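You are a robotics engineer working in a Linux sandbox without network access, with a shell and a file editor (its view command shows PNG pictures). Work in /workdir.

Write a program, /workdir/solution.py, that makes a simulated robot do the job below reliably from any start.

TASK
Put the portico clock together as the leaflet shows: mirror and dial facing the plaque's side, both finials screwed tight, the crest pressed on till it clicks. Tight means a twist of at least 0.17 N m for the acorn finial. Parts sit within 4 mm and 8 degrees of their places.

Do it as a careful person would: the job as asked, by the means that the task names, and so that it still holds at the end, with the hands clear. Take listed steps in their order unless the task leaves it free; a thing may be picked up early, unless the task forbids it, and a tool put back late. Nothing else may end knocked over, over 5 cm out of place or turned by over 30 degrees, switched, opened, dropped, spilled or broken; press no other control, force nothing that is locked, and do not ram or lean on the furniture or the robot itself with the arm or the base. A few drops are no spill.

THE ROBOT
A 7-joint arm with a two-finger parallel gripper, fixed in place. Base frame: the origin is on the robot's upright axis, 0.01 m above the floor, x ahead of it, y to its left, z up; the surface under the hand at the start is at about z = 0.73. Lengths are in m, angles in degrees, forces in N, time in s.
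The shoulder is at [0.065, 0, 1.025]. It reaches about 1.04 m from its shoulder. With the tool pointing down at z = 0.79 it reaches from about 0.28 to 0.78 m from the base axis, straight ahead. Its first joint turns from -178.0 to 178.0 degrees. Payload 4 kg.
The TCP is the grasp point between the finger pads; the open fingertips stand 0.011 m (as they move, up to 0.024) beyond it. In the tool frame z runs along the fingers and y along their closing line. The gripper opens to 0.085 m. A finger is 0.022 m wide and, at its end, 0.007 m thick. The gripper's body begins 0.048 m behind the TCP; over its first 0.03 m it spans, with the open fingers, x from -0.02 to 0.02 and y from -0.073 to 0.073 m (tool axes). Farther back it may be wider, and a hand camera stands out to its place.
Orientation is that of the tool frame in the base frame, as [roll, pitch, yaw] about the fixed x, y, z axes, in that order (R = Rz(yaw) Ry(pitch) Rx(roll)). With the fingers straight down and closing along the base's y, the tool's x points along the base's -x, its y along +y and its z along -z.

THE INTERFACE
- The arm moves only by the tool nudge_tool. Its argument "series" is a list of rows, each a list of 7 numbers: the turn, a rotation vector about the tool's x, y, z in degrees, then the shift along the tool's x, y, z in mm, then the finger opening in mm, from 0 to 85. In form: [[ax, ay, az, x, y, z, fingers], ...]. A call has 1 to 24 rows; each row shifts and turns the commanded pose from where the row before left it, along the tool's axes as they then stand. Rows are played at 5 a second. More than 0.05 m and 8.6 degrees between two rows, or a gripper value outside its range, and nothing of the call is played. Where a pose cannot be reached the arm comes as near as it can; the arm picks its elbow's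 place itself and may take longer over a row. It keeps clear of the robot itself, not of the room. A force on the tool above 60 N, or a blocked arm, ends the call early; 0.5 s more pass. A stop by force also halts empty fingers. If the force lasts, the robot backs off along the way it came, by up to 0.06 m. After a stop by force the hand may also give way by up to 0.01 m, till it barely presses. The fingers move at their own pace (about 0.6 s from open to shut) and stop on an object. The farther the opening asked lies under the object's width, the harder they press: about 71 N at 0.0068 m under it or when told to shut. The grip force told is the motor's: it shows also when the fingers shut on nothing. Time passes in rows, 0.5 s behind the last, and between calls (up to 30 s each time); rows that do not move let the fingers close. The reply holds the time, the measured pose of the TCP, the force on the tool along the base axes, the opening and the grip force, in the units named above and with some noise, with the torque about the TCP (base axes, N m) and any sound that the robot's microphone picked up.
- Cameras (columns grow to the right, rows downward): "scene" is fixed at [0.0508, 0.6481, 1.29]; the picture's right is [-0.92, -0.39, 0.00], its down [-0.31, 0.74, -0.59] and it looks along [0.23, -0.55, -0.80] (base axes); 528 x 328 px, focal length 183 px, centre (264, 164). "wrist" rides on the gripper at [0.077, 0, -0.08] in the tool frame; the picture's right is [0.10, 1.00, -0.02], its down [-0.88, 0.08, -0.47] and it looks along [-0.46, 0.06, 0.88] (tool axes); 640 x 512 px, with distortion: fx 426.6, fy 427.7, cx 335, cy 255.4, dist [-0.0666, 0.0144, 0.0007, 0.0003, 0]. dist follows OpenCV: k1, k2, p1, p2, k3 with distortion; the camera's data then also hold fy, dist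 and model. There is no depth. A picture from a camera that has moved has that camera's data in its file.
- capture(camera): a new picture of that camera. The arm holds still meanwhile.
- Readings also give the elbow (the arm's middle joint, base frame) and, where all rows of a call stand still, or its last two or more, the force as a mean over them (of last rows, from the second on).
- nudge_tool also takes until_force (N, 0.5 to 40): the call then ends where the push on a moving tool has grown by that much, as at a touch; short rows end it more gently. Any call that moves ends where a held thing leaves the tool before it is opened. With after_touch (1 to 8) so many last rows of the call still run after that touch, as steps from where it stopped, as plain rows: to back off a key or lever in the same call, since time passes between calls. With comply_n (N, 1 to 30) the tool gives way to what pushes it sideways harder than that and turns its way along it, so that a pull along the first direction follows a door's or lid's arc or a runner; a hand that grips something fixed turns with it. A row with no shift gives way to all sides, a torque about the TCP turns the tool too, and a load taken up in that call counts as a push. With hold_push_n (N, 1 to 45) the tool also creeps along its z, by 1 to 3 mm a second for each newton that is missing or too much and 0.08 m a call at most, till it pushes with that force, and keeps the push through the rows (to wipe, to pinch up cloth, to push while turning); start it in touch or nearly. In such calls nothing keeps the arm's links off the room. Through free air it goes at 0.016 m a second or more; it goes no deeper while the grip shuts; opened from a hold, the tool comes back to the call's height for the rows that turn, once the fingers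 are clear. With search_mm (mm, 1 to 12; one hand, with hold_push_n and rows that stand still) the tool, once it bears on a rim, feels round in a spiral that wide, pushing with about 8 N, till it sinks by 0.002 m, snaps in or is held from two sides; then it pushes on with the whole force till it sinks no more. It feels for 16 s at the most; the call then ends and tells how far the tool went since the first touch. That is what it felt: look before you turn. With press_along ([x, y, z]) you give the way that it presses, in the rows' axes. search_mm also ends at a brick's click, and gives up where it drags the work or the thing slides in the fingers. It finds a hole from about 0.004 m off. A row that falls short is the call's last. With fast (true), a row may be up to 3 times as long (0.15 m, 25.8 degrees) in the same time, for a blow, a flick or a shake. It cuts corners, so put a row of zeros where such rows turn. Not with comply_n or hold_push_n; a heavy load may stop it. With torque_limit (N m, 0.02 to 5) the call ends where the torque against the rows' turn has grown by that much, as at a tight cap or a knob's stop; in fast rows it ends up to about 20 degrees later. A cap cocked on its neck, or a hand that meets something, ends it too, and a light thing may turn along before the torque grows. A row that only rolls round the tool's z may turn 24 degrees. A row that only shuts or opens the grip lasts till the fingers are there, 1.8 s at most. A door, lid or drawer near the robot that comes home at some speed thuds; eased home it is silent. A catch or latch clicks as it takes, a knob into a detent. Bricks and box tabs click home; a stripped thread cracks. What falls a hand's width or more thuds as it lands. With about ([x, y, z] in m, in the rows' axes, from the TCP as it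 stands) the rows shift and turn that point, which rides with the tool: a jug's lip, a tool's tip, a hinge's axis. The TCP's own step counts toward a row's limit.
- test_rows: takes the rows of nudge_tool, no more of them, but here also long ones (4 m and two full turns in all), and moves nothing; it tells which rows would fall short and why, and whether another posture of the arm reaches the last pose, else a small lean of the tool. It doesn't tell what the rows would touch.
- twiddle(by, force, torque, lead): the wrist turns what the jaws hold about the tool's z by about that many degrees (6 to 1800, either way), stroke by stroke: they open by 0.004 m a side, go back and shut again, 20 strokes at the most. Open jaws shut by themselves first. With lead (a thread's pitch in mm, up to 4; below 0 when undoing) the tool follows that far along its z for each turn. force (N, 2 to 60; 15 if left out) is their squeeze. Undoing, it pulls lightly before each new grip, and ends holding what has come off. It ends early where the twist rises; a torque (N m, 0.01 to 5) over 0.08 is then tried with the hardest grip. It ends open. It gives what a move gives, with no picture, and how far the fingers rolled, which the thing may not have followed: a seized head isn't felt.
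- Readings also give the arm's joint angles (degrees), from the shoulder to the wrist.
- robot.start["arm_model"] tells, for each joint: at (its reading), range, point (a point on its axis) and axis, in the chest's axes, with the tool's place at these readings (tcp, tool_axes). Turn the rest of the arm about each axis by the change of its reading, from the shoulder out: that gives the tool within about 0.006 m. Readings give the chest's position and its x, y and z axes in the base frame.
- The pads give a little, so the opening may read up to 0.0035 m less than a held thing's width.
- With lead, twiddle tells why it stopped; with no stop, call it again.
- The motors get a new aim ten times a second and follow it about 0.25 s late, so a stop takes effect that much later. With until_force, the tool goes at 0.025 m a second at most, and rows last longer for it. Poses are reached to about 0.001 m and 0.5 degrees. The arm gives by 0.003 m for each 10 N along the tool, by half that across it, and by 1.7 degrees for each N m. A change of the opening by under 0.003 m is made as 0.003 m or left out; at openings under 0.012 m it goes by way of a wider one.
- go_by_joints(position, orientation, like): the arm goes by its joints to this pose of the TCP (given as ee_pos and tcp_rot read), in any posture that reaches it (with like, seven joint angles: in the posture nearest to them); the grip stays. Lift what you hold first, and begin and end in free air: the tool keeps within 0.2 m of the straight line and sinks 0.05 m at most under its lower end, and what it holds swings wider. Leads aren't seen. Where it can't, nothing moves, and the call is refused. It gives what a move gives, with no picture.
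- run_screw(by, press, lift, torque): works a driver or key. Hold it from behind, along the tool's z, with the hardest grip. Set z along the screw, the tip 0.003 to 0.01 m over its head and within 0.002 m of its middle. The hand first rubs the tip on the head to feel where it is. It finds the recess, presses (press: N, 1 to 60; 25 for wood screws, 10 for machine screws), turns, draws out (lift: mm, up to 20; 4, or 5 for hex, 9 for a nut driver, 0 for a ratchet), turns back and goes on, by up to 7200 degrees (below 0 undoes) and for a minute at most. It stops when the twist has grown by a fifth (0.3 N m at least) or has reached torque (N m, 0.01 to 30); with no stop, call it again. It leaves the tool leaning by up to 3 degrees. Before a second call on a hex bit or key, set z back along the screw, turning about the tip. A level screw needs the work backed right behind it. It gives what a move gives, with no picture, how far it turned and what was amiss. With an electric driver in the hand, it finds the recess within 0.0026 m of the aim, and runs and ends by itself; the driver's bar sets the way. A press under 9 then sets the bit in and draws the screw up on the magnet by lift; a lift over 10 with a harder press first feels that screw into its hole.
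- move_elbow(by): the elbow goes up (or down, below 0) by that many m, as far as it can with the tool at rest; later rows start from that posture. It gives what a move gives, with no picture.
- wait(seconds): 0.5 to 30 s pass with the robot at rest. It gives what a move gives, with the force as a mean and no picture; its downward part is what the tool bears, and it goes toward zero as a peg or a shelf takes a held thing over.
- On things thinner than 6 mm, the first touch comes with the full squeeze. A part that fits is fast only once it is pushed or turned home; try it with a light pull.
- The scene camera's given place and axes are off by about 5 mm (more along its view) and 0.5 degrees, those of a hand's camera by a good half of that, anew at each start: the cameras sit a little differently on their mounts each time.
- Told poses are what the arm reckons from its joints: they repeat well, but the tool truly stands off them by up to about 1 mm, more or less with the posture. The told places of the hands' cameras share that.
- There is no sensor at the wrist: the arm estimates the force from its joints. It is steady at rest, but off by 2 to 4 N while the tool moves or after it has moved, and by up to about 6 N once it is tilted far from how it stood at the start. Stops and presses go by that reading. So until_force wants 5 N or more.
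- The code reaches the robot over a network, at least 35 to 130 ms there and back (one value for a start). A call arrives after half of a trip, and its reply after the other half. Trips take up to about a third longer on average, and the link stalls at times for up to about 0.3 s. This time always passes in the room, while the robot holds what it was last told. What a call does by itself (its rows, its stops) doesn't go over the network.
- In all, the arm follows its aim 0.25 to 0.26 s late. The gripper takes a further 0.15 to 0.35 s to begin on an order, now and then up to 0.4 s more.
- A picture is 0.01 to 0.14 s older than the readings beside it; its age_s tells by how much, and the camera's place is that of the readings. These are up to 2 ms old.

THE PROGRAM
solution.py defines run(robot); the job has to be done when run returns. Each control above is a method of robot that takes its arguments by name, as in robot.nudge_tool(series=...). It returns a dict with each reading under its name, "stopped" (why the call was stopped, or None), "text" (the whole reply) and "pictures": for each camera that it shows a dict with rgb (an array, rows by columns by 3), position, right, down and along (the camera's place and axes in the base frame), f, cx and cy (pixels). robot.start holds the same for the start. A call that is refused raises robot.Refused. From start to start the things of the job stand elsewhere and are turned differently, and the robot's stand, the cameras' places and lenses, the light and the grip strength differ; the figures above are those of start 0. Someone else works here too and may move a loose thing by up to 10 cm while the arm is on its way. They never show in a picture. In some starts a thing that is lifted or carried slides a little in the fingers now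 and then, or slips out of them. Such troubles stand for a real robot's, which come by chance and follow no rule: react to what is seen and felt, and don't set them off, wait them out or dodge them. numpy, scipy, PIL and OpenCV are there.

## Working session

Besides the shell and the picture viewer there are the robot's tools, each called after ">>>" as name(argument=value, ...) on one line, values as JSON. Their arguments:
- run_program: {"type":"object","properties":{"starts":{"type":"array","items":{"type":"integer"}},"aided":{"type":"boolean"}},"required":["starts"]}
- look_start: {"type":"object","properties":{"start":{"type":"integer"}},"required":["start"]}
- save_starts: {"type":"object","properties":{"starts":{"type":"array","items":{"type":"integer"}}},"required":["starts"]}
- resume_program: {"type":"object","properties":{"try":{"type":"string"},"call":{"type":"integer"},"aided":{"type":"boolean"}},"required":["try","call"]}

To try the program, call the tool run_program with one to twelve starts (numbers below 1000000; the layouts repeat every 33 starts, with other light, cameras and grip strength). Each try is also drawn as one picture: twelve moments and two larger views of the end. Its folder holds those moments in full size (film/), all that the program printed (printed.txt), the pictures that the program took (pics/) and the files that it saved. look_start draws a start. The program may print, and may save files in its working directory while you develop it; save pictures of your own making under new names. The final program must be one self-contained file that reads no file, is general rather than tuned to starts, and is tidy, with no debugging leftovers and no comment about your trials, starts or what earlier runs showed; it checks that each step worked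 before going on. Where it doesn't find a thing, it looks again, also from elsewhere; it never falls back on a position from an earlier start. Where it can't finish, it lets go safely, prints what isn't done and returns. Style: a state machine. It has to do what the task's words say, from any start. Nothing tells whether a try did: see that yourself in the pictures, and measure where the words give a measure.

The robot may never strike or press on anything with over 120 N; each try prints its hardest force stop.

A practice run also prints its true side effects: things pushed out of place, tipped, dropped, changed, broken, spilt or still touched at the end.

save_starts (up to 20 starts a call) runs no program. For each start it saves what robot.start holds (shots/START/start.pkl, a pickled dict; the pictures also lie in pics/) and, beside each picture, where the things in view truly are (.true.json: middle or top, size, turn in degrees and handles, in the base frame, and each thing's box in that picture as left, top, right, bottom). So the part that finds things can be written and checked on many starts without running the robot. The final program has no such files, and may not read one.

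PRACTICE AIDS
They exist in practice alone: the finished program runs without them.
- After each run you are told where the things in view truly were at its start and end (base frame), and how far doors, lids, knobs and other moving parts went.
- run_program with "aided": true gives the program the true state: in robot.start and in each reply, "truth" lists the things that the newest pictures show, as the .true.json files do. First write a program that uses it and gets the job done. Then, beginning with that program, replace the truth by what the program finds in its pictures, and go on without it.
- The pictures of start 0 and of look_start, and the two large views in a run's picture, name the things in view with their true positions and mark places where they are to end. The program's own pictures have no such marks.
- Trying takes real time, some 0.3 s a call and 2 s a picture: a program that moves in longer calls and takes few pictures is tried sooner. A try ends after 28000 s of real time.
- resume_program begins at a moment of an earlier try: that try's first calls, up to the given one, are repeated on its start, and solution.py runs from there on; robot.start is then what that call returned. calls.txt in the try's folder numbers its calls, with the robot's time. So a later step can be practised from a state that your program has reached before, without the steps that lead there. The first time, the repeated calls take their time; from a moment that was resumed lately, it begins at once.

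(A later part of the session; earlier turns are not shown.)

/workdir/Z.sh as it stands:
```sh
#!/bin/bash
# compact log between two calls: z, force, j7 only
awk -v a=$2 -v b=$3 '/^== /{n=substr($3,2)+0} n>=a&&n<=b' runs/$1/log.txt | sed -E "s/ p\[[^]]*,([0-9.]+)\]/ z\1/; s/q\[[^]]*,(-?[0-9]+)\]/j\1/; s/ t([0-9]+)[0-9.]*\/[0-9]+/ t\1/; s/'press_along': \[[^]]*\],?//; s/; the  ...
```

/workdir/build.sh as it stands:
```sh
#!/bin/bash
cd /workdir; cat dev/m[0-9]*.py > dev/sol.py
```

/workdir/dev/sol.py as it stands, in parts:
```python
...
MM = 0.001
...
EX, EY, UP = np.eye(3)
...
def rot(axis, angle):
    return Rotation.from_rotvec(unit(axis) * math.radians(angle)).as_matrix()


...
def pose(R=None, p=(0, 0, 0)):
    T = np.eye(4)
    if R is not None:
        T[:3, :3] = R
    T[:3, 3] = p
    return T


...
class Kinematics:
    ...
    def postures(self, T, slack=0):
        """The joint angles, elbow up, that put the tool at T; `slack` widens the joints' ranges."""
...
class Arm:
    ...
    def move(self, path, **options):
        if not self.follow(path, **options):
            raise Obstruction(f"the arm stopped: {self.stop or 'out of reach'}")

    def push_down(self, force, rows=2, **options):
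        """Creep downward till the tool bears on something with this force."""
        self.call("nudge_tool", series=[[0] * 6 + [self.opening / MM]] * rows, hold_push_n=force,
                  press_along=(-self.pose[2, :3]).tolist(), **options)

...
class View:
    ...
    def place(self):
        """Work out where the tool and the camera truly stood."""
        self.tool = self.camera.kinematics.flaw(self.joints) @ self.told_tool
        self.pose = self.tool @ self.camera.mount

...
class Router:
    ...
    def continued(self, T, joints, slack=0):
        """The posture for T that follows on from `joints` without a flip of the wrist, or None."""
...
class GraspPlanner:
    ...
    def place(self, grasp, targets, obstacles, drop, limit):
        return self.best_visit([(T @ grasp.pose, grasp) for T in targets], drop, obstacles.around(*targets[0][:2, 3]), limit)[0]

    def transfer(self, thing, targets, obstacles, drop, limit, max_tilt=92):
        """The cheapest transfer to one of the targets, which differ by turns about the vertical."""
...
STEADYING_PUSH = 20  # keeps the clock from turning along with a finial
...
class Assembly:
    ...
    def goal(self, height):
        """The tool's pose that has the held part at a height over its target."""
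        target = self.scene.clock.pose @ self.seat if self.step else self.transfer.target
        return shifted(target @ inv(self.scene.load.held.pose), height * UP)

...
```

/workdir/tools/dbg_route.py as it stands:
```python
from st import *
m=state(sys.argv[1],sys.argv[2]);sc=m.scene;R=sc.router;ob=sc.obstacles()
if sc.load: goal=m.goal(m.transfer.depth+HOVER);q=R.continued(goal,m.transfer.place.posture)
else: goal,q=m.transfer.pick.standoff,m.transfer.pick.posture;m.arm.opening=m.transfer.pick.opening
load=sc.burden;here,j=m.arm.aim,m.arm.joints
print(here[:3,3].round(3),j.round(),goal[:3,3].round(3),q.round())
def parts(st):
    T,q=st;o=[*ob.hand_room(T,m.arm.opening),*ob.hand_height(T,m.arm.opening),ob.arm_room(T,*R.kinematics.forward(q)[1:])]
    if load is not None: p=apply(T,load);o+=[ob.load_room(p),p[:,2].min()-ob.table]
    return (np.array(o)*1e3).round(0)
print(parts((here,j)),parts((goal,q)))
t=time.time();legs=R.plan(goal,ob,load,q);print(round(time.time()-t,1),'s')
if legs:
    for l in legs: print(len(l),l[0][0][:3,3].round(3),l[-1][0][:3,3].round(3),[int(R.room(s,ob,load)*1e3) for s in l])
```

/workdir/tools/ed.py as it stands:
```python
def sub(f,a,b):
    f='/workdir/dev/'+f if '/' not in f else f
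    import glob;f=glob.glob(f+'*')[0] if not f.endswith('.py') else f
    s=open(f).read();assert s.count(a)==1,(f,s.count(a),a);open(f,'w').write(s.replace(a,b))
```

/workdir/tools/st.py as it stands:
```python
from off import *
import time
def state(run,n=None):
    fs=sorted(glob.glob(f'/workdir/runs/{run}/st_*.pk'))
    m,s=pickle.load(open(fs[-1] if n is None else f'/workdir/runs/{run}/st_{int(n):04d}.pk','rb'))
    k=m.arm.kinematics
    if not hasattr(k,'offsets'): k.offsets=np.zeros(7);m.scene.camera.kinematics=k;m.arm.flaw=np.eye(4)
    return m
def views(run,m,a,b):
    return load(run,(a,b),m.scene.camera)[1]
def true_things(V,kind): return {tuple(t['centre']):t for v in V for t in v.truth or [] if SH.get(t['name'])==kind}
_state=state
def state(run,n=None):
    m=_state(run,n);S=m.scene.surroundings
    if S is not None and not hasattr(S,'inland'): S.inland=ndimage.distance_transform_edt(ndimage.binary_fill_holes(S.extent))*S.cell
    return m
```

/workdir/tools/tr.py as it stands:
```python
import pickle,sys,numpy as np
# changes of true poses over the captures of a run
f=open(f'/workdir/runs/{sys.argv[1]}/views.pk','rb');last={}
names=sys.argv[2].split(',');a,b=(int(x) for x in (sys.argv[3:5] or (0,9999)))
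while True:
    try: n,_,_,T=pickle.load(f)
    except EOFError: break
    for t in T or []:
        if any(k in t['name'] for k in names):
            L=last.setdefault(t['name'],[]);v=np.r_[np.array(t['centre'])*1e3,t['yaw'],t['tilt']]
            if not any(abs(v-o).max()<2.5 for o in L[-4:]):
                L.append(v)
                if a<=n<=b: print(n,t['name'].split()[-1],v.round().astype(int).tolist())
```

```bash
cd /workdir/tools; python3 tr.py 032_start176 "clock plinth" 0 520 | cut -c1-100 | head; cd ..; grep -n "def yaws" -A8 dev/devlog.py; grep -E "^== (TIGHTEN|SCREW|RELEASE)" runs/031_start168/log.txt | grep -B1 -A1 TIGHTEN | cut -c1-20 | tr '\n' ' '; echo; grep -E "^== (TIGHTEN|SCREW|RELEASE)" runs/032_start183/log.txt | grep -B1 -A1 TIGHTEN| cut -c1-20 | tr '\n' ' '; grep -m8 "^yaws" runs/032_start183/log.txt; ./Z.sh 032_start178 166 186 140 | grep -v "^clock"
```

```text
3 plinth [527, 258, 813, -129, 0]
335 plinth [530, 256, 813, -132, 0]
337 plinth [533, 254, 813, -135, 0]
339 plinth [536, 250, 813, -139, 0]
343 plinth [539, 246, 813, -142, 0]
345 plinth [541, 244, 813, -145, 0]
347 plinth [543, 241, 813, -148, 0]
349 plinth [545, 237, 813, -151, 0]
351 plinth [547, 233, 813, -155, 0]
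353 plinth [549, 228, 813, -159, 0]
53:def yaws(m):
54-    import sol
55-    r=ROBOT[0]
56-    if not r.truth or not os.path.exists('/workdir/YAWS'): return
57-    r.capture(camera='wrist');p=m.arm.pose[:3,3]
58-    f=min([t for t in r.truth if t['name']=='acorn finial'],key=lambda t:np.linalg.norm(p-t['centre']),default={'yaw':None})
59-    log('yaws',round(sol.bearing(m.arm.pose[:3,0])),f['yaw'],[t['yaw'] for t in r.truth if t['name'] in('clock bridge','clock plinth')],m.arm.moment)
== SCREW @319 cpu173 == TIGHTEN @330 cpu1 == SCREW @359 cpu173 == TIGHTEN @362 cpu1 == RELEASE @383 cpu1 == SCREW @471 cpu190 == TIGHTEN @483 cpu1 == RELEASE @512 cpu1 
== SCREW @327 cpu236 == TIGHTEN @338 cpu2 == SCREW @353 cpu236 == TIGHTEN @356 cpu2 == RELEASE @367 cpu2 -- == SCREW @491 cpu266 == TIGHTEN @502 cpu2 == RELEASE @525 cpu2 yaws -27 -120.0 [-68.0, 111.0] -0.04
yaws -32 -120.0 [-68.0, 111.0] 0.18
yaws -36 -120.0 [-68.0, 111.0] -0.08
yaws -41 -120.0 [-68.0, 111.0] -0.08
yaws -45 -120.0 [-68.0, 111.0] 0.2
yaws -49 -120.0 [-68.0, 111.0] 0.21
yaws 112 -127.0 [-76.0, 104.0] -0.17
yaws 108 -127.0 [-76.0, 104.0] 0.15
== LIFT @169
  #170 nudge7 {uf: 20} t445 z0.8469 F[-0.6,1.0,-1.8] M-0.28 w23.9/87 j-134 
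== CARRY @170
TROUBLE CARRY no clear way leads there
== RECOVER @170
  #171 nudge2  t446 z0.8464 F[-0.57,0.94,-1.73] M-0.27 w23.9/87 j-134 
== LIFT @171
  #172 nudge1 {uf: 20} t447 z0.8465 F[-0.56,0.95,-1.72] M-0.27 w23.9/88 j-134 
== CARRY @172
TROUBLE CARRY no clear way leads there
== RECOVER @172
  #173 nudge2  t448 z0.8465 F[-0.56,0.94,-1.73] M-0.27 w23.9/87 j-134 
== LIFT @173
  #174 nudge1 {uf: 20} t449 z0.8465 F[-0.57,0.94,-1.74] M-0.27 w23.9/88 j-134 
== FIND_CLOCK @174
  #175 nudge19  t453 z1.0728 F[0.2,1.9,-1.7] M-0.17 w23.9/88 j-82 
slip 0.0 0.75 | [0.0,-0.2,0.2,0.0,0.0,0.0] 0.77 was 0.75
  #177 nudge24  t459 z1.0262 F[1.2,1.2,-1.8] M-0.27 w23.9/88 j-37 
  #178 nudge5  t460 z1.0312 F[0.2,2.7,-0.6] M-0.31 w23.9/88 j-27 
slip 0.1 0.74 | [0.0,0.1,0.2,0.0,-0.0,0.0] 0.75 was 0.75
  #180 nudge24  t466 z1.0089 F[-0.7,1.7,-1.9] M-0.09 w23.6/88 j-53 
slip -0.1 0.6 | [-0.0,0.4,-0.2,-0.3,0.0,-0.0] 0.63 was 0.74
   truth plinth [-0.4, -0.2, 1.5] tilt 0.0 0 yaw 137.8 138.0 
== CARRY @181
TROUBLE CARRY no clear way leads there
== RECOVER @181
  #182 nudge2  t470 z1.0087 F[-1.59,1.99,-1.54] M-0.18 w23.6/88 j-53 
== LIFT @182
  #183 nudge1 {uf: 20} t471 z1.0087 F[-1.6,1.99,-1.54] M-0.18 w23.6/88 j-53 
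== CARRY @183
TROUBLE CARRY no clear way leads there
== RECOVER @183
  #184 nudge2  t472 z1.0087 F[-1.61,1.99,-1.54] M-0.18 w23.6/88 j-53 
== LIFT @184
  #185 nudge1 {uf: 20} t473 z1.0087 F[-1.61,1.99,-1.55] M-0.18 w23.6/88 j-53 
== CARRY @185
  #186 nudge14  t477 z0.8462 F[-0.3,1.6,-1.0] M-0.06 w23.6/88 j-138 
slip -0.1 0.72 | [0.2,0.1,-0.4,-0.1,0.1,-0.0] 0.73 was 0.6
   truth column [-0.6, 0.5, 2.1] tilt 0.4 0 yaw -19.6 8.0 
```

```bash
cd /workdir; grep -E "^(== (TIGHTEN|SCREW|RELEASE)|twists|screwed|yaws| +0\.|  #.*(twiddle|push))" runs/032_start176/log.txt | sed -n '/SCREW/,$p' | sed -E 's/ t[0-9.]+\/[0-9]+//; s/q\[.*//; s/.hold_push_n.: //' | cut -c1-120 | head -52
```

```text
== SCREW @312 cpu238 rss336
screwed to 7.5 False
screwed to 5.6 False
screwed to 4.9 True
== TIGHTEN @323 cpu238 rss336
  #326 nudge4 {20,'press_along': [-0.0,-0.01,1.0]} p[0.4812,0.2026,0.9112] F[-2.77,-2.8,16.4] M0.17 w22.0/86 
yaws -50 94.0 [-130.0, 50.0] 0.17
  #328 nudge3 {20} p[0.4815,0.2027,0.9111] F[-4.4,-3.7,17.9] M0.41 w22.0/87 
yaws -54 90.0 [-130.0, 50.0] 0.41
  #330 nudge3 {20} p[0.4816,0.203,0.9111] F[-2.9,-2.1,20.8] M0.46 w22.0/86 
yaws -58 86.0 [-130.0, 50.0] 0.46
  #332 nudge3 {20} p[0.482,0.2032,0.911] F[-3.7,-4.4,20.4] M0.4 w22.0/86 
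yaws -63 82.0 [-130.0, 50.0] 0.4
  #334 nudge3 {20} p[0.4824,0.2031,0.9109] F[0.4,-0.9,17.3] M0.42 w22.0/86 
yaws -67 78.0 [-132.0, 47.0] 0.42
  #336 nudge3 {20} p[0.4826,0.2032,0.9108] F[0.0,0.1,19.5] M0.4 w22.0/87 
yaws -71 75.0 [-135.0, 45.0] 0.4
  #338 nudge3 {20} p[0.4829,0.203,0.9107] F[0.9,-2.6,22.0] M0.3 w22.0/87 
yaws -76 70.0 [-139.0, 41.0] 0.3
  #340 nudge3 {20} p[0.4828,0.2032,0.9105] F[0.8,-2.0,21.0] M0.36 w22.0/86 
yaws -80 69.0 [-140.0, 40.0] 0.36
  #342 nudge3 {20} p[0.4824,0.2031,0.9104] F[-0.9,-1.2,19.0] M0.33 w22.0/87 
yaws -85 66.0 [-142.0, 37.0] 0.33
  #344 nudge3 {20} p[0.4825,0.2033,0.9102] F[0.4,-1.1,18.1] M0.45 w21.6/87 
yaws -89 64.0 [-145.0, 35.0] 0.45
  #346 nudge3 {20} p[0.4826,0.2032,0.9101] F[-0.9,-1.2,20.5] M0.35 w21.6/87 
yaws -94 60.0 [-148.0, 32.0] 0.35
  #348 nudge3 {20} p[0.4833,0.2034,0.9105] F[-0.3,-3.1,23.0] M0.36 w21.6/87 
yaws -99 56.0 [-151.0, 28.0] 0.36
  #350 nudge3 {20} p[0.4832,0.2036,0.9104] F[-2.4,-0.3,24.4] M0.36 w21.6/86 
yaws -103 52.0 [-155.0, 25.0] 0.36
  #352 nudge3 {20} p[0.4822,0.2035,0.9101] F[0.8,-0.4,21.6] M0.28 w21.6/87 
yaws -108 47.0 [-159.0, 20.0] 0.28
  #354 nudge3 {20} p[0.4827,0.2029,0.9102] F[-1.6,-1.3,21.8] M0.25 w21.6/87 
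yaws -112 43.0 [-163.0, 16.0] 0.25
  #356 nudge3 {20} p[0.4825,0.2033,0.9102] F[-0.8,-1.5,20.3] M0.34 w21.6/87 
yaws -116 39.0 [-167.0, 12.0] 0.34
twists [0.16 0.13 0.17] [0.26 0.31 0.25 0.27 0.25 0.15 0.21 0.18 0.3  0.2  0.21 0.21 0.13 0.1
 0.19] True
  #358 nudge4 {2,'press_along': [0.0,0.01,1.0]} p[0.4807,0.2022,0.91] F[1.29,-0.34,5.29] M0.15 w21.6/87 
== RELEASE @358 cpu238 rss336
== RELEASE @392 cpu250 rss336
== SCREW @417 cpu257 rss336
screwed to 4.9 False
screwed to 2.9 False
screwed to 3.1 True
== TIGHTEN @428 cpu257 rss336
  #431 nudge4 {20,'press_along': [0.0,0.0,1.0]} p[0.6178,0.2324,0.9115] F[-2.69,-3.16,15.35] M0.17 w22.0/87 
yaws -51 -72.0 [128.0, -53.0] 0.17
  #433 nudge3 {20} p[0.6184,0.2327,0.9115] F[-1.2,-2.4,18.8] M0.19 w22.0/87 
yaws -56 -77.0 [125.0, -55.0] 0.19
  #435 nudge3 {20} p[0.6188,0.2328,0.9115] F[1.0,-3.0,19.0] M0.26 w22.0/87 
```

```bash
cd /workdir;  grep -E "^(== (TIGHTEN|SCREW|RELEASE)|twists|screwed|yaws| +0\.|  #.*(twiddle|push))" runs/032_start183/log.txt | sed -n '/SCREW/,$p' | sed -E 's/ t[0-9.]+\/[0-9]+//; s/q\[[^]]*\]//; s/.hold_push_n.: //' | cut -c1-170 | head -30; cd tools; python3 dbg_route.py 032_start178 170 2>&1 | tail -12 | cut -c1-200
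```

```text
== SCREW @327 cpu236 rss342
screwed to 5.5 False
screwed to 2.9 False
screwed to 2.2 True
== TIGHTEN @338 cpu236 rss342
  #341 nudge4 {19.2,'press_along': [0.0,0.0,1.0]} p[0.4955,0.3405,0.9072] F[-4.17,-2.14,14.64] M-0.04 w21.9/58  
yaws -27 -120.0 [-68.0, 111.0] -0.04
  #343 nudge3 {19.2} p[0.4959,0.3405,0.9063] F[-4.3,-3.0,17.3] M0.18 w21.9/58  
yaws -32 -120.0 [-68.0, 111.0] 0.18
  #345 nudge3 {19.2} p[0.4959,0.3403,0.9053] F[-3.0,-2.7,18.2] M-0.08 w21.9/58  
yaws -36 -120.0 [-68.0, 111.0] -0.08
  #347 nudge3 {19.2} p[0.4961,0.3403,0.9045] F[-2.1,-3.0,17.3] M-0.08 w21.6/58  
yaws -41 -120.0 [-68.0, 111.0] -0.08
  #349 nudge3 {19.2} p[0.4959,0.3404,0.9037] F[-2.9,-2.2,17.2] M0.2 w21.6/57  
yaws -45 -120.0 [-68.0, 111.0] 0.2
  #351 nudge3 {19.2} p[0.4958,0.3404,0.9028] F[-2.9,-3.3,19.2] M0.21 w21.9/58  
yaws -49 -120.0 [-68.0, 111.0] 0.21
twists [-0.03 -0.03 -0.04] [ 0.21 -0.05 -0.05  0.23  0.24] False
  #353 nudge4 {2,'press_along': [0.0,0.01,1.0]} p[0.4957,0.3404,0.9028] F[0.84,-0.61,5.55] M0.21 w21.9/58  
== SCREW @353 cpu236 rss342
screwed to -3.5 True
== TIGHTEN @356 cpu236 rss342
  #359 nudge4 {19.3,'press_along': [0.0,0.0,1.0]} p[0.4949,0.3409,0.9077] F[-1.81,-2.09,15.58] M-0.17 w21.9/58  
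yaws 112 -127.0 [-76.0, 104.0] -0.17
  #361 nudge3 {19.3} p[0.4949,0.341,0.907] F[-2.1,-3.3,17.2] M0.15 w21.9/58  
yaws 108 -127.0 [-76.0, 104.0] 0.15
  #363 nudge3 {19.3} p[0.495,0.3412,0.9063] F[-3.7,-3.4,18.3] M0.19 w21.9/58  
yaws 103 -127.0 [-76.0, 104.0] 0.19
  #365 nudge3 {19.3} p[0.4947,0.3415,0.9054] F[-2.2,-2.4,17.7] M0.26 w21.9/58  
yaws 99 -127.0 [-76.0, 104.0] 0.26
Traceback (most recent call last):
  File "/workdir/tools/dbg_route.py", line 6, in <module>
    print(here[:3,3].round(3),j.round(),goal[:3,3].round(3),q.round())
                                                            ^^^^^^^
AttributeError: 'NoneType' object has no attribute 'round'
```

```bash
cd /workdir; grep -E "^(== (TIGHTEN|SCREW|RELEASE)|twists|screwed|yaws| +-?0\.|  #.*(twidd))" runs/032_start176/log.txt | sed -n '/SCREW @417/,/RELEASE/p' | sed -E 's/ t[0-9.]+\/[0-9]+//; s/q\[[^]]*\]//; s/.hold_push_n.: //' | cut -c1-220; grep -h "twidd" runs/032_start1[78]*/log.txt | grep -o "rolled: [0-9.]* | strokes: [0-9]* | stopped.*" | cut -c1-100 | sort | uniq -c | head -30
```

```text
== SCREW @417 cpu257 rss336
  #418 twidd {'by': 120,'torque': 0.07,'lead': 1.25} p[0.6184,0.2324,0.9176] F[0.53,-1.39,1.56] M0.24 w32.8/0  fingers rolled: 120.0 | strokes: 2
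  #421 twidd {'by': 900,'torque': 0.07,'lead': 1.25} p[0.6182,0.2319,0.9148] F[-0.41,-1.92,1.96] M0.24 w32.8/0  fingers rolled: 900.0 | strokes: 6
screwed to 4.9 False
  #425 twidd {'by': 900,'torque': 0.07,'lead': 1.25} p[0.6156,0.2321,0.9128] F[0.12,-2.5,1.56] M0.31 w32.4/0  fingers rolled: 900.0 | strokes: 6
screwed to 2.9 False
  #428 twidd {'by': 900,'torque': 0.07,'lead': 1.25} p[0.6163,0.232,0.913] F[-0.91,-1.96,0.62] M0.33 w32.0/0  fingers rolled: 138.0 | strokes: 5 | stopped: the twist at the wrist rose to the torque asked for
screwed to 3.1 True
== TIGHTEN @428 cpu257 rss336
yaws -51 -72.0 [128.0, -53.0] 0.17
yaws -56 -77.0 [125.0, -55.0] 0.19
yaws -60 -81.0 [123.0, -58.0] 0.26
yaws -64 -86.0 [119.0, -62.0] 0.51
yaws -69 -90.0 [114.0, -66.0] 0.36
yaws -73 -95.0 [110.0, -70.0] 0.42
twists [-0.03  0.14  0.17] [0.1  0.17 0.42 0.27 0.33] True
== RELEASE @443 cpu258 rss336
      1 rolled: 0.0 | strokes: 2 | stopped: the twist at the wrist rose to the torque asked for
      1 rolled: 122.0 | strokes: 3 | stopped: the twist at the wrist rose to the torque asked for
      1 rolled: 138.0 | strokes: 5 | stopped: the twist at the wrist rose to the torque asked for
      1 rolled: 171.0 | strokes: 3 | stopped: the twist at the wrist rose to the torque asked for
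      1 rolled: 173.0 | strokes: 3 | stopped: the twist at the wrist rose to the torque asked for
      1 rolled: 190.0 | strokes: 3 | stopped: the twist at the wrist rose to the torque asked for
      2 rolled: 2.0 | strokes: 2 | stopped: the twist at the wrist rose to the torque asked for
      1 rolled: 202.0 | strokes: 3 | stopped: the twist at the wrist rose to the torque asked for
      1 rolled: 211.0 | strokes: 3 | stopped: the twist at the wrist rose to the torque asked for
      1 rolled: 310.0 | strokes: 4 | stopped: the twist at the wrist rose to the torque asked for
      1 rolled: 325.0 | strokes: 4 | stopped: the twist at the wrist rose to the torque asked for
      2 rolled: 356.0 | strokes: 4 | stopped: the twist at the wrist rose to the torque asked for
      2 rolled: 643.0 | strokes: 6 | stopped: the twist at the wrist rose to the torque asked for
      1 rolled: 865.0 | strokes: 7 | stopped: the twist at the wrist rose to the torque asked for
      1 rolled: 869.0 | strokes: 7 | stopped: the twist at the wrist rose to the torque asked for
      1 rolled: 98.0 | strokes: 3 | stopped: the twist at the wrist rose to the torque asked for
```

```bash
cd /workdir; grep -ho "^twists \[[^]]*\]" runs/03[12]_*/log.txt | sed 's/twists //; s/  */ /g; s/0\././g' | tr '\n' ' '; cd tools; cat > t1.py <<'E'
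from st import *
m=state('032_start178',170);sc=m.scene;hover=m.goal(m.transfer.depth+HOVER);p=m.transfer.place
print(p.posture.round(),sc.kinematics.low,sc.kinematics.high,[q.round() for q in sc.kinematics.postures(hover,10)],gap(m.goal(0),p.pose))
E
python3 t1.py
```

```text
[.15 .14 .16] [. .08 .03] [.03 .01 .03] [.15 .18 .2 ] [.01 .07 .01] [-.11 -.03 -.06] [-.13 -.07 -.14] [-.06 -.07 -.09] [-.17 -.16 -.12] [-.07 -.06 -.08] [.09 .03 .06] [.06 .02 .18] [.09 .07 .05] [-.01 -.11 -.1 ] [-.18 -.3 -.13] [-.03 .1 .06] [-.02 -.12 .19] [-.01 .01 .02] [-.06 -.05 -.08] [.08 .01 .05] [.07 .09 .08] [.31 .3 .32] [.08 .16 .18] [.13 .17 .13] [.15 .14 .22] [.16 .13 .17] [-.03 .14 .17] [.02 .1 .01] [.01 .12 .04] [-.09 .01 -.14] [-.01 . -.02] [-.06 -.13 -.12] [-.01 .04 -.09] [.05 .03 .05] [-.03 .02 .01] [-.12 -.11 -.08] [-.1 -.03 -.18] [-.08 -.07 -.03] [-.13 -.19 -.26] [-.03 -.03 -.04] [-.19 -.16 -.17] [-.13 -.13 -.06] [22. 59.  0. 34. -1. 96. -4.] [-169. -120. -169.   20. -169. -111. -169.] [169. 120. 169. 139. 169. 111. 169.] [array([ 22.,  59.,   0.,  20.,  -1., 111.,  -4.])] (np.float64(0.0006352175671116), np.float64(0.1550599628564925))
```

```bash
cd /workdir/tools; cat > e1.py <<'E'
from ed import sub
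sub('m70','''continued(hover, self.transfer.place.posture)''','''continued(hover, self.transfer.place.posture, slack=4)''')
sub('m70','''STEADYING_PUSH = 20  # keeps the clock from turning along with a finial
''','''STEADYING_PUSH = (4, 40)  # the range of the force that keeps the clock from turning along with a finial
''')
sub('m70','''        """Turn the seated finial on by small steps till the wrist feels the twist."""''','''        """Turn the seated finial on by small steps till the wrist feels the twist, pushing as hard as the pads hold."""''')
sub('m70','''        push = min(STEADYING_PUSH, max(arm.grip_force / 3, 5))
''','''        push = float(np.clip(arm.grip_force / 4, *STEADYING_PUSH))
''')
sub('m70','''            arm.move([arm.aim @ pose(rot(UP, turn)) for turn in (1.5, 3, 4.5)], hold_push_n=push)
            twists.append(arm.moment - np.mean(idle))
''','''            level = self.height
            arm.move([arm.aim @ pose(rot(UP, turn)) for turn in (1.5, 3, 4.5)], hold_push_n=push)
            push = float(np.clip(push * (0.7 if self.height < level - 0.3 * MM else 1.15), *STEADYING_PUSH))
            twists.append(arm.moment - np.median(idle))
''')
sub('m70','''        arm.push_down(2, rows=4)
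''','''        arm.push_down(2, rows=6)
''')
E
python3 e1.py; cd ..; ./build.sh; cat > tools/tight.py <<'E'
import re,sys,glob,numpy as np
"""per step: finial turn relative to clock / clock turn / sink .1mm / push / twist"""
for f in sorted(glob.glob(f'/workdir/runs/{sys.argv[1]}*/log.txt')):
    T=open(f).read()
    for blk in re.findall(r'== TIGHTEN.*?(?:True|False)\n',T,re.S):
        Y=re.findall(r"hold_push_n': ([0-9.]+)[^\n]*p\[[^]]*,([0-9.]+)\] F\[[^]]*,(-?[0-9.]+)\] M(-?[0-9.]+) w([0-9.]+)/(\d+)[^\n]*\n[^\n]*capture[^\n]*\nyaws (-?\d+) (-?[0-9.]+) \[(-?[0-9.]*)",blk)
        if not Y or len(Y)>16: continue
        idle=np.median([float(x) for x in re.search(r'twists \[([^]]*)\]',blk)[1].split()])
        Y=np.array([[float(x or 0) for x in y] for y in Y]);w=lambda a:(a+90)%180-90
        print(f[-11:-8],'g%d'%Y[0,5],'spin %d sink %.1f |'%(w(Y[0,8]-Y[-1,8]),(Y[0,1]-Y[-1,1])*1e3),' '.join('%d/%.0f/%.0f'%(w(Y[0,7]-y[7]-Y[0,8]+y[8]),y[0],(y[3]-idle)*100) for y in Y[1:]),blk[-5:-1])
E
```

```text
(no output)
```

>>> run_program(starts=[168,176,184,185,186,187,188,189,190,191], aided=true)

```text
start 168: the program ran to its end; ended at 1707 s after 710 calls; force stops 0; side effects: none; picture: runs/033_start168/film.png
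truly, at the start (base frame, m): clock plinth middle [0.397, 0.434, 0.824], turned 48.0 degrees; round column base middle [0.513, 0.184, 0.755], turned 180.0 degrees; alabaster column middle [-0.017, 0.559, 0.785], turned -92.0 degrees; square capital middle [0.408, 0.141, 0.755], turned 86.0 degrees; round column base middle [0.194, 0.466, 0.755], turned -132.0 degrees; alabaster column middle [0.331, 0.185, 0.785], turned -35.0 degrees; square capital middle [0.104, 0.502, 0.755], turned -94.0 degrees; clock bridge middle [0.189, 0.309, 0.774], turned 131.0 degrees; clock mirror middle [0.228, 0.644, 0.812], turned 146.0 degrees; blue urn middle [0.16, 0.731, 0.774], turned -164.0 degrees; clock drum middle [0.578, 0.048, 0.797], turned 174.0 degrees; acorn finial middle [0.069, 0.65, 0.758], turned -35.0 degrees; acorn finial middle [0.482, 0.252, 0.758], turned 70.0 degrees; pine cone crest middle [0.579, 0.287, 0.772], turned 36.0 degrees; bridge rest middle [0.212, 0.305, 0.754], turned -54.0 degrees; movement holder middle [0.619, 0.302, 0.762], turned -18.0 degrees
truly, at the end (base frame, m): clock plinth middle [0.41, 0.418, 0.824], turned 16.0 degrees; round column base middle [0.477, 0.438, 0.785], turned 112.0 degrees; alabaster column middle [0.343, 0.398, 0.829], turned -175.0 degrees; round column base middle [0.343, 0.398, 0.785], turned 31.0 degrees; alabaster column middle [0.478, 0.437, 0.829], turned -55.0 degrees; clock bridge middle [0.411, 0.417, 0.893], turned -164.0 degrees; clock mirror middle [0.405, 0.436, 0.827], turned 16.0 degrees; clock drum middle [0.411, 0.417, 0.943], turned 16.0 degrees; acorn finial middle [0.343, 0.398, 0.909], turned 120.0 degrees; acorn finial middle [0.478, 0.437, 0.909], turned -132.0 degrees; pine cone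 crest middle [0.411, 0.417, 1.003], turned 133.0 degrees; leaflet middle [0.507, 0.665, 0.89], turned -44.0 degrees
0 left

start 176: the program ran to its end; ended at 1379 s after 496 calls; force stops 0; side effects: none; picture: runs/033_start176/film.png
truly, at the start (base frame, m): clock plinth middle [0.527, 0.258, 0.813], turned -129.0 degrees; round column base middle [0.35, 0.099, 0.743], turned 126.0 degrees; alabaster column middle [0.292, 0.327, 0.773], turned -134.0 degrees; square capital middle [0.275, 0.418, 0.743], turned 130.0 degrees; round column base middle [0.431, 0.324, 0.743], turned 77.0 degrees; alabaster column middle [0.598, 0.035, 0.773], turned -51.0 degrees; square capital middle [0.546, 0.137, 0.743], turned 144.0 degrees; clock bridge middle [0.372, 0.142, 0.757], turned 169.0 degrees; clock mirror middle [0.394, 0.519, 0.801], turned 137.0 degrees; blue urn middle [0.323, 0.471, 0.763], turned 63.0 degrees; clock drum middle [0.618, -0.116, 0.786], turned -85.0 degrees; acorn finial middle [0.242, 0.367, 0.746], turned 166.0 degrees; acorn finial middle [0.462, -0.002, 0.746], turned -108.0 degrees; pine cone crest middle [0.677, 0.186, 0.761], turned -87.0 degrees; bridge rest middle [0.395, 0.158, 0.743], turned -59.0 degrees; movement holder middle [0.694, 0.181, 0.75], turned -19.0 degrees
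truly, at the end (base frame, m): clock plinth middle [0.526, 0.268, 0.813], turned -164.0 degrees; round column base middle [0.594, 0.288, 0.773], turned -34.0 degrees; alabaster column middle [0.458, 0.249, 0.818], turned 160.0 degrees; round column base middle [0.458, 0.249, 0.773], turned 68.0 degrees; alabaster column middle [0.594, 0.288, 0.818], turned -34.0 degrees; clock bridge middle [0.527, 0.268, 0.883], turned 16.0 degrees; blue urn middle [0.521, 0.284, 0.793], turned -55.0 degrees; clock drum middle [0.527, 0.268, 0.933], turned -164.0 degrees; acorn finial middle [0.594, 0.288, 0.899], turned -172.0 degrees; acorn finial middle [0.458, 0.248, 0.899], turned -55.0 degrees; pine cone crest middle [0.527, 0.268, 0.994], turned 111.0 degrees; bridge rest middle [0.396, 0.158, 0.743], turned -59.0 degrees
0 left

start 184: the program ran to its end; ended at 1826 s after 694 calls; force stops 0; side effects: none; picture: runs/033_start184/film.png
truly, at the start (base frame, m): clock plinth middle [0.61, 0.334, 0.825], turned -1.0 degrees; round column base middle [0.828, 0.167, 0.749], turned 2.0 degrees; alabaster column middle [0.608, 0.599, 0.781], turned 142.0 degrees; square capital middle [0.622, 0.177, 0.749], turned -68.0 degrees; round column base middle [0.334, 0.419, 0.749], turned 100.0 degrees; alabaster column middle [0.646, 0.127, 0.781], turned -134.0 degrees; square capital middle [0.699, -0.129, 0.749], turned -1.0 degrees; clock bridge middle [0.408, 0.221, 0.769], turned -66.0 degrees; clock mirror middle [0.442, 0.565, 0.812], turned 120.0 degrees; blue urn middle [0.273, 0.404, 0.77], turned 136.0 degrees; clock drum middle [0.686, 0.034, 0.795], turned 64.0 degrees; acorn finial middle [0.437, 0.432, 0.752], turned -85.0 degrees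; acorn finial middle [0.514, 0.084, 0.752], turned -71.0 degrees; pine cone crest middle [0.789, -0.055, 0.751], turned 9.0 degrees; mirror holder middle [0.478, 0.543, 0.759], turned -64.0 degrees; bridge rest middle [0.442, 0.187, 0.748], turned -48.0 degrees
truly, at the end (base frame, m): clock plinth middle [0.577, 0.316, 0.825], turned -21.0 degrees; round column base middle [0.649, 0.289, 0.781], turned 99.0 degrees; alabaster column middle [0.504, 0.344, 0.83], turned 142.0 degrees; round column base middle [0.504, 0.344, 0.781], turned 154.0 degrees; alabaster column middle [0.649, 0.289, 0.83], turned -153.0 degrees; clock bridge middle [0.576, 0.316, 0.901], turned 159.0 degrees; clock mirror middle [0.584, 0.336, 0.828], turned -21.0 degrees; blue urn middle [0.57, 0.3, 0.803], turned 102.0 degrees; clock drum middle [0.575, 0.316, 0.957], turned -21.0 degrees; acorn finial middle [0.504, 0.344, 0.919], turned 89.0 degrees; acorn finial middle [0.649, 0.289, 0.919], turned -158.0 degrees; pine cone crest middle [0.575, 0.316, 1.023], turned 114.0 degrees
0 left

start 185: the program ran to its end; ended at 1702 s after 677 calls; force stops 0; side effects: none; picture: runs/033_start185/film.png
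truly, at the start (base frame, m): clock plinth middle [0.309, 0.452, 0.824], turned -22.0 degrees; round column base middle [0.458, 0.187, 0.753], turned -73.0 degrees; alabaster column middle [-0.081, 0.598, 0.783], turned -74.0 degrees; round column base middle [0.528, 0.135, 0.753], turned 122.0 degrees; alabaster column middle [0.478, 0.077, 0.783], turned -6.0 degrees; square capital middle [0.177, 0.712, 0.753], turned 133.0 degrees; clock bridge middle [0.109, 0.375, 0.768], turned -34.0 degrees; clock mirror middle [0.107, 0.68, 0.812], turned 133.0 degrees; blue urn middle [0.036, 0.576, 0.772], turned 126.0 degrees; clock drum middle [0.513, 0.189, 0.796], turned -148.0 degrees; acorn finial middle [0.3, 0.193, 0.755], turned -116.0 degrees; pine cone crest middle [0.423, 0.222, 0.755], turned 89.0 degrees; bridge rest middle [0.206, 0.337, 0.752], turned -37.0 degrees; mirror holder middle [0.133, 0.652, 0.762], turned -47.0 degrees; movement holder middle [0.576, 0.297, 0.759], turned -42.0 degrees; leaflet middle [0.487, 0.706, 0.877], turned -37.0 degrees
truly, at the end (base frame, m): clock plinth middle [0.308, 0.452, 0.824], turned -23.0 degrees; round column base middle [0.241, 0.481, 0.783], turned -59.0 degrees; alabaster column middle [0.241, 0.481, 0.829], turned -121.0 degrees; round column base middle [0.374, 0.424, 0.783], turned 155.0 degrees; alabaster column middle [0.374, 0.423, 0.829], turned 72.0 degrees; clock bridge middle [0.308, 0.452, 0.895], turned -24.0 degrees; clock mirror middle [0.315, 0.47, 0.827], turned -23.0 degrees; blue urn middle [0.301, 0.437, 0.804], turned -80.0 degrees; clock drum middle [0.308, 0.452, 0.946], turned -24.0 degrees; acorn finial middle [0.241, 0.481, 0.912], turned 32.0 degrees; acorn finial middle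 [0.374, 0.423, 0.912], turned -2.0 degrees; pine cone crest middle [0.308, 0.452, 1.008], turned -49.0 degrees; bridge rest middle [0.206, 0.337, 0.752], turned -37.0 degrees
0 left

start 186: the program ran to its end; ended at 834 s after 380 calls; force stops 0; side effects: none; picture: runs/033_start186/film.png
truly, at the start (base frame, m): clock plinth middle [0.375, 0.531, 0.829], turned -120.0 degrees; round column base middle [0.235, 0.282, 0.757], turned -115.0 degrees; alabaster column middle [0.213, 0.539, 0.788], turned -65.0 degrees; square capital middle [0.183, 0.618, 0.757], turned -128.0 degrees; round column base middle [0.475, 0.18, 0.757], turned 86.0 degrees; alabaster column middle [0.37, 0.188, 0.788], turned -50.0 degrees; square capital middle [0.412, 0.261, 0.757], turned -121.0 degrees; clock bridge middle [0.259, 0.347, 0.777], turned -32.0 degrees; clock mirror middle [0.176, 0.679, 0.817], turned 156.0 degrees; blue urn middle [0.049, 0.523, 0.777], turned -92.0 degrees; clock drum middle [0.722, 0.192, 0.801], turned 63.0 degrees; acorn finial middle [0.488, 0.48, 0.76], turned 58.0 degrees; acorn finial middle [0.554, 0.182, 0.76], turned 77.0 degrees; pine cone crest middle [0.513, 0.278, 0.76], turned 65.0 degrees; bridge rest middle [0.259, 0.347, 0.757], turned -32.0 degrees; movement holder middle [0.649, 0.363, 0.764], turned -24.0 degrees
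truly, at the end (base frame, m): clock plinth middle [0.355, 0.502, 0.829], turned -123.0 degrees; round column base middle [0.235, 0.282, 0.757], turned -115.0 degrees; alabaster column middle [0.485, 0.423, 0.788], turned -97.0 degrees; square capital middle [0.183, 0.618, 0.757], turned -128.0 degrees; round column base middle [0.475, 0.18, 0.757], turned 86.0 degrees; alabaster column middle [0.37, 0.188, 0.788], turned -50.0 degrees; square capital middle [0.412, 0.261, 0.757], turned -121.0 degrees; clock bridge middle [0.259, 0.347, 0.777], turned -32.0 degrees; clock mirror middle [0.004, 0.588, 0.752], turned -80.0 degrees; blue urn middle [0.34, 0.511, 0.809], turned 133.0 degrees; clock drum middle [0.722, 0.192, 0.801], turned 63.0 degrees; acorn finial middle [0.489, 0.479, 0.76], turned 13.0 degrees; acorn finial middle [0.554, 0.182, 0.76], turned 77.0 degrees; pine cone crest middle [0.513, 0.278, 0.76], turned 65.0 degrees; mirror holder middle [0.216, 0.674, 0.767], turned -38.0 degrees
12 left

start 187: the program ran to its end; ended at 1684 s after 619 calls; force stops 0; side effects: none; picture: runs/033_start187/film.png
truly, at the start (base frame, m): clock plinth middle [0.564, 0.331, 0.815], turned 61.0 degrees; round column base middle [0.119, 0.644, 0.742], turned 75.0 degrees; alabaster column middle [0.26, 0.579, 0.773], turned 86.0 degrees; square capital middle [0.699, 0.087, 0.742], turned -21.0 degrees; round column base middle [0.201, 0.421, 0.742], turned -113.0 degrees; alabaster column middle [0.58, 0.119, 0.773], turned -123.0 degrees; square capital middle [0.664, 0.135, 0.742], turned 46.0 degrees; clock bridge middle [0.313, 0.355, 0.758], turned 145.0 degrees; clock mirror middle [0.382, 0.542, 0.802], turned 133.0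 degrees; blue urn middle [0.074, 0.416, 0.762], turned -179.0 degrees; clock drum middle [0.82, 0.151, 0.786], turned 82.0 degrees; acorn finial middle [0.243, 0.289, 0.744], turned -20.0 degrees; acorn finial middle [0.698, 0.386, 0.744], turned -75.0 degrees; pine cone crest middle [0.499, 0.535, 0.744], turned -134.0 degrees; bridge rest middle [0.356, 0.332, 0.741], turned 15.0 degrees; mirror holder middle [0.409, 0.514, 0.752], turned -47.0 degrees
truly, at the end (base frame, m): clock plinth middle [0.556, 0.334, 0.815], turned 79.0 degrees; alabaster column middle [0.542, 0.261, 0.82], turned -80.0 degrees; clock bridge middle [0.555, 0.334, 0.887], turned -101.0 degrees; clock drum middle [0.555, 0.334, 0.94], turned 79.0 degrees; acorn finial middle [0.57, 0.407, 0.904], turned 56.0 degrees; acorn finial middle [0.542, 0.261, 0.904], turned -157.0 degrees; pine cone crest middle [0.555, 0.334, 1.003], turned 124.0 degrees
0 left

start 188: the program ran to its end; ended at 2567 s after 1043 calls; force stops 1, the hardest at 67 N; side effects: none; picture: runs/033_start188/film.png
truly, at the start (base frame, m): clock plinth middle [0.472, 0.375, 0.81], turned -26.0 degrees; round column base middle [0.155, 0.5, 0.739], turned 74.0 degrees; alabaster column middle [0.496, 0.17, 0.769], turned 85.0 degrees; square capital middle [0.607, 0.019, 0.739], turned 148.0 degrees; round column base middle [0.254, 0.547, 0.739], turned -100.0 degrees; alabaster column middle [0.679, 0.268, 0.769], turned -96.0 degrees; square capital middle [0.598, 0.116, 0.739], turned 49.0 degrees; clock bridge middle [0.305, 0.37, 0.744], turned 140.0 degrees; clock mirror middle [0.481, 0.641, 0.797], turned 119.0 degrees; blue urn middle [0.313, 0.509, 0.759], turned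 168.0 degrees; clock drum middle [0.842, 0.064, 0.782], turned 105.0 degrees; acorn finial middle [0.672, 0.464, 0.742], turned -20.0 degrees; acorn finial middle [0.71, -0.037, 0.742], turned 23.0 degrees; pine cone crest middle [0.684, 0.162, 0.742], turned -32.0 degrees; bridge rest middle [0.406, 0.229, 0.739], turned -38.0 degrees
truly, at the end (base frame, m): clock plinth middle [0.478, 0.376, 0.81], turned -28.0 degrees; round column base middle [0.416, 0.41, 0.769], turned 78.0 degrees; alabaster column middle [0.415, 0.41, 0.814], turned 117.0 degrees; round column base middle [0.54, 0.342, 0.769], turned -175.0 degrees; alabaster column middle [0.541, 0.342, 0.814], turned -38.0 degrees; clock bridge middle [0.479, 0.376, 0.879], turned 152.0 degrees; clock mirror middle [0.488, 0.393, 0.812], turned -28.0 degrees; blue urn middle [0.47, 0.361, 0.789], turned 123.0 degrees; clock drum middle [0.479, 0.376, 0.93], turned -28.0 degrees; acorn finial middle [0.415, 0.409, 0.896], turned -156.0 degrees; acorn finial middle [0.541, 0.342, 0.896], turned -162.0 degrees; pine cone crest middle [0.478, 0.376, 0.992], turned 112.0 degrees; bridge rest middle [0.406, 0.229, 0.739], turned -38.0 degrees
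1 left

start 189: the program ran to its end; ended at 1480 s after 549 calls; force stops 0; side effects: none; picture: runs/033_start189/film.png
truly, at the start (base frame, m): clock plinth middle [0.513, 0.346, 0.818], turned -162.0 degrees; round column base middle [0.257, 0.435, 0.745], turned -47.0 degrees; alabaster column middle [0.205, 0.492, 0.776], turned -48.0 degrees; square capital middle [0.328, 0.408, 0.745], turned 55.0 degrees; round column base middle [0.646, 0.001, 0.745], turned 97.0 degrees; alabaster column middle [0.509, 0.131, 0.776], turned 98.0 degrees; square capital middle [0.574, 0.144, 0.745], turned -166.0 degrees; clock bridge middle [0.367, 0.243, 0.764], turned -57.0 degrees; clock mirror middle [0.338, 0.596, 0.805], turned 125.0 degrees; blue urn middle [0.171, 0.55, 0.765], turned -72.0 degrees; clock drum middle [0.663, -0.093, 0.789], turned -42.0 degrees; acorn finial middle [0.257, 0.589, 0.747], turned -17.0 degrees; acorn finial middle [0.742, 0.003, 0.747], turned 24.0 degrees; pine cone crest middle [0.706, 0.072, 0.747], turned 3.0 degrees; bridge rest middle [0.38, 0.245, 0.744], turned -48.0 degrees; movement holder middle [0.742, 0.159, 0.751], turned -36.0 degrees
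truly, at the end (base frame, m): clock plinth middle [0.511, 0.344, 0.818], turned -154.0 degrees; round column base middle [0.445, 0.311, 0.776], turned 71.0 degrees; alabaster column middle [0.445, 0.311, 0.822], turned -70.0 degrees; round column base middle [0.577, 0.377, 0.776], turned 113.0 degrees; alabaster column middle [0.577, 0.376, 0.822], turned 125.0 degrees; clock bridge middle [0.511, 0.344, 0.89], turned -153.0 degrees; clock mirror middle [0.519, 0.328, 0.821], turned -154.0 degrees; blue urn middle [0.503, 0.36, 0.797], turned -72.0 degrees; clock drum middle [0.511, 0.344, 0.943], turned -153.0 degrees; acorn finial middle [0.577, 0.377, 0.907], turned 80.0 degrees; acorn finial middle [0.445, 0.311, 0.907], turned -112.0 degrees; pine cone crest middle [0.511, 0.344, 1.006], turned 133.0 degrees; bridge rest middle [0.38, 0.245, 0.744], turned -48.0 degrees
0 left

start 190: the program ran to its end; ended at 1761 s after 660 calls; force stops 0; side effects: none; picture: runs/033_start190/film.png
truly, at the start (base frame, m): clock plinth middle [0.51, 0.351, 0.815], turned 26.0 degrees; round column base middle [0.37, 0.399, 0.745], turned 40.0 degrees; alabaster column middle [0.247, 0.416, 0.775], turned 20.0 degrees; square capital middle [0.241, 0.64, 0.745], turned -67.0 degrees; round column base middle [0.525, -0.036, 0.745], turned -6.0 degrees; alabaster column middle [0.529, 0.112, 0.775], turned 99.0 degrees; square capital middle [0.792, 0.117, 0.745], turned 2.0 degrees; clock bridge middle [0.373, 0.198, 0.765], turned -32.0 degrees; clock mirror middle [0.38, 0.614, 0.803], turned 108.0 degrees; blue urn middle [0.42, 0.477, 0.764], turned 118.0 degrees; clock drum middle [0.731, 0.247, 0.754], turned 129.0 degrees;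 acorn finial middle [0.169, 0.36, 0.748], turned 153.0 degrees; acorn finial middle [0.543, 0.048, 0.748], turned -118.0 degrees; pine cone crest middle [0.434, 0.065, 0.747], turned 18.0 degrees; bridge rest middle [0.374, 0.219, 0.745], turned -51.0 degrees; movement holder middle [0.616, 0.133, 0.752], turned -75.0 degrees
truly, at the end (base frame, m): clock plinth middle [0.506, 0.354, 0.815], turned 25.0 degrees; alabaster column middle [0.442, 0.324, 0.82], turned -12.0 degrees; alabaster column middle [0.57, 0.384, 0.82], turned 123.0 degrees; clock bridge middle [0.506, 0.354, 0.884], turned 25.0 degrees; clock mirror middle [0.498, 0.372, 0.818], turned 25.0 degrees; blue urn middle [0.513, 0.339, 0.795], turned 129.0 degrees; clock drum middle [0.506, 0.354, 0.935], turned 25.0 degrees; acorn finial middle [0.57, 0.384, 0.901], turned -23.0 degrees; acorn finial middle [0.441, 0.324, 0.901], turned -141.0 degrees; pine cone crest middle [0.506, 0.354, 0.995], turned 127.0 degrees; bridge rest middle [0.374, 0.219, 0.745], turned -51.0 degrees
0 left

start 191: the program ran to its end; ended at 1520 s after 533 calls; force stops 0; side effects: none; picture: runs/033_start191/film.png
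truly, at the start (base frame, m): clock plinth middle [0.303, 0.502, 0.828], turned -68.0 degrees; round column base middle [0.533, 0.218, 0.756], turned 9.0 degrees; alabaster column middle [0.099, 0.731, 0.787], turned -71.0 degrees; square capital middle [0.338, 0.335, 0.756], turned 94.0 degrees; round column base middle [-0.083, 0.588, 0.756], turned 63.0 degrees; alabaster column middle [0.322, 0.231, 0.787], turned -129.0 degrees; square capital middle [0.014, 0.567, 0.756], turned 119.0 degrees; clock bridge middle [0.209, 0.373, 0.775], turned -17.0 degrees; clock mirror middle [0.073, 0.686, 0.815], turned 140.0 degrees; blue urn middle [0.033, 0.545, 0.776], turned -121.0 degrees; clock drum middle [0.447, 0.294, 0.8], turned -49.0 degrees; acorn finial middle [0.27, 0.672, 0.759], turned -121.0 degrees; acorn finial middle [0.593, 0.595, 0.759], turned -67.0 degrees; pine cone crest middle [0.416, 0.175, 0.759], turned -23.0 degrees; bridge rest middle [0.209, 0.373, 0.756], turned -17.0 degrees; mirror holder middle [0.091, 0.652, 0.766], turned -43.0 degrees
truly, at the end (base frame, m): clock plinth middle [0.3, 0.506, 0.828], turned -71.0 degrees; round column base middle [0.324, 0.437, 0.787], turned -29.0 degrees; alabaster column middle [0.276, 0.574, 0.832], turned 67.0 degrees; round column base middle [0.276, 0.573, 0.787], turned 63.0 degrees; clock bridge middle [0.299, 0.506, 0.898], turned -71.0 degrees; clock mirror middle [0.319, 0.513, 0.83], turned -71.0 degrees; blue urn middle [0.284, 0.5, 0.807], turned -155.0 degrees; clock drum middle [0.299, 0.506, 0.949], turned -71.0 degrees; acorn finial middle [0.276, 0.574, 0.915], turned -49.0 degrees; acorn finial middle [0.324, 0.438, 0.915], turned 111.0 degrees; pine cone crest middle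 [0.299, 0.506, 1.011], turned 154.0 degrees; bridge rest middle [0.209, 0.373, 0.756], turned -17.0 degrees
0 left
```

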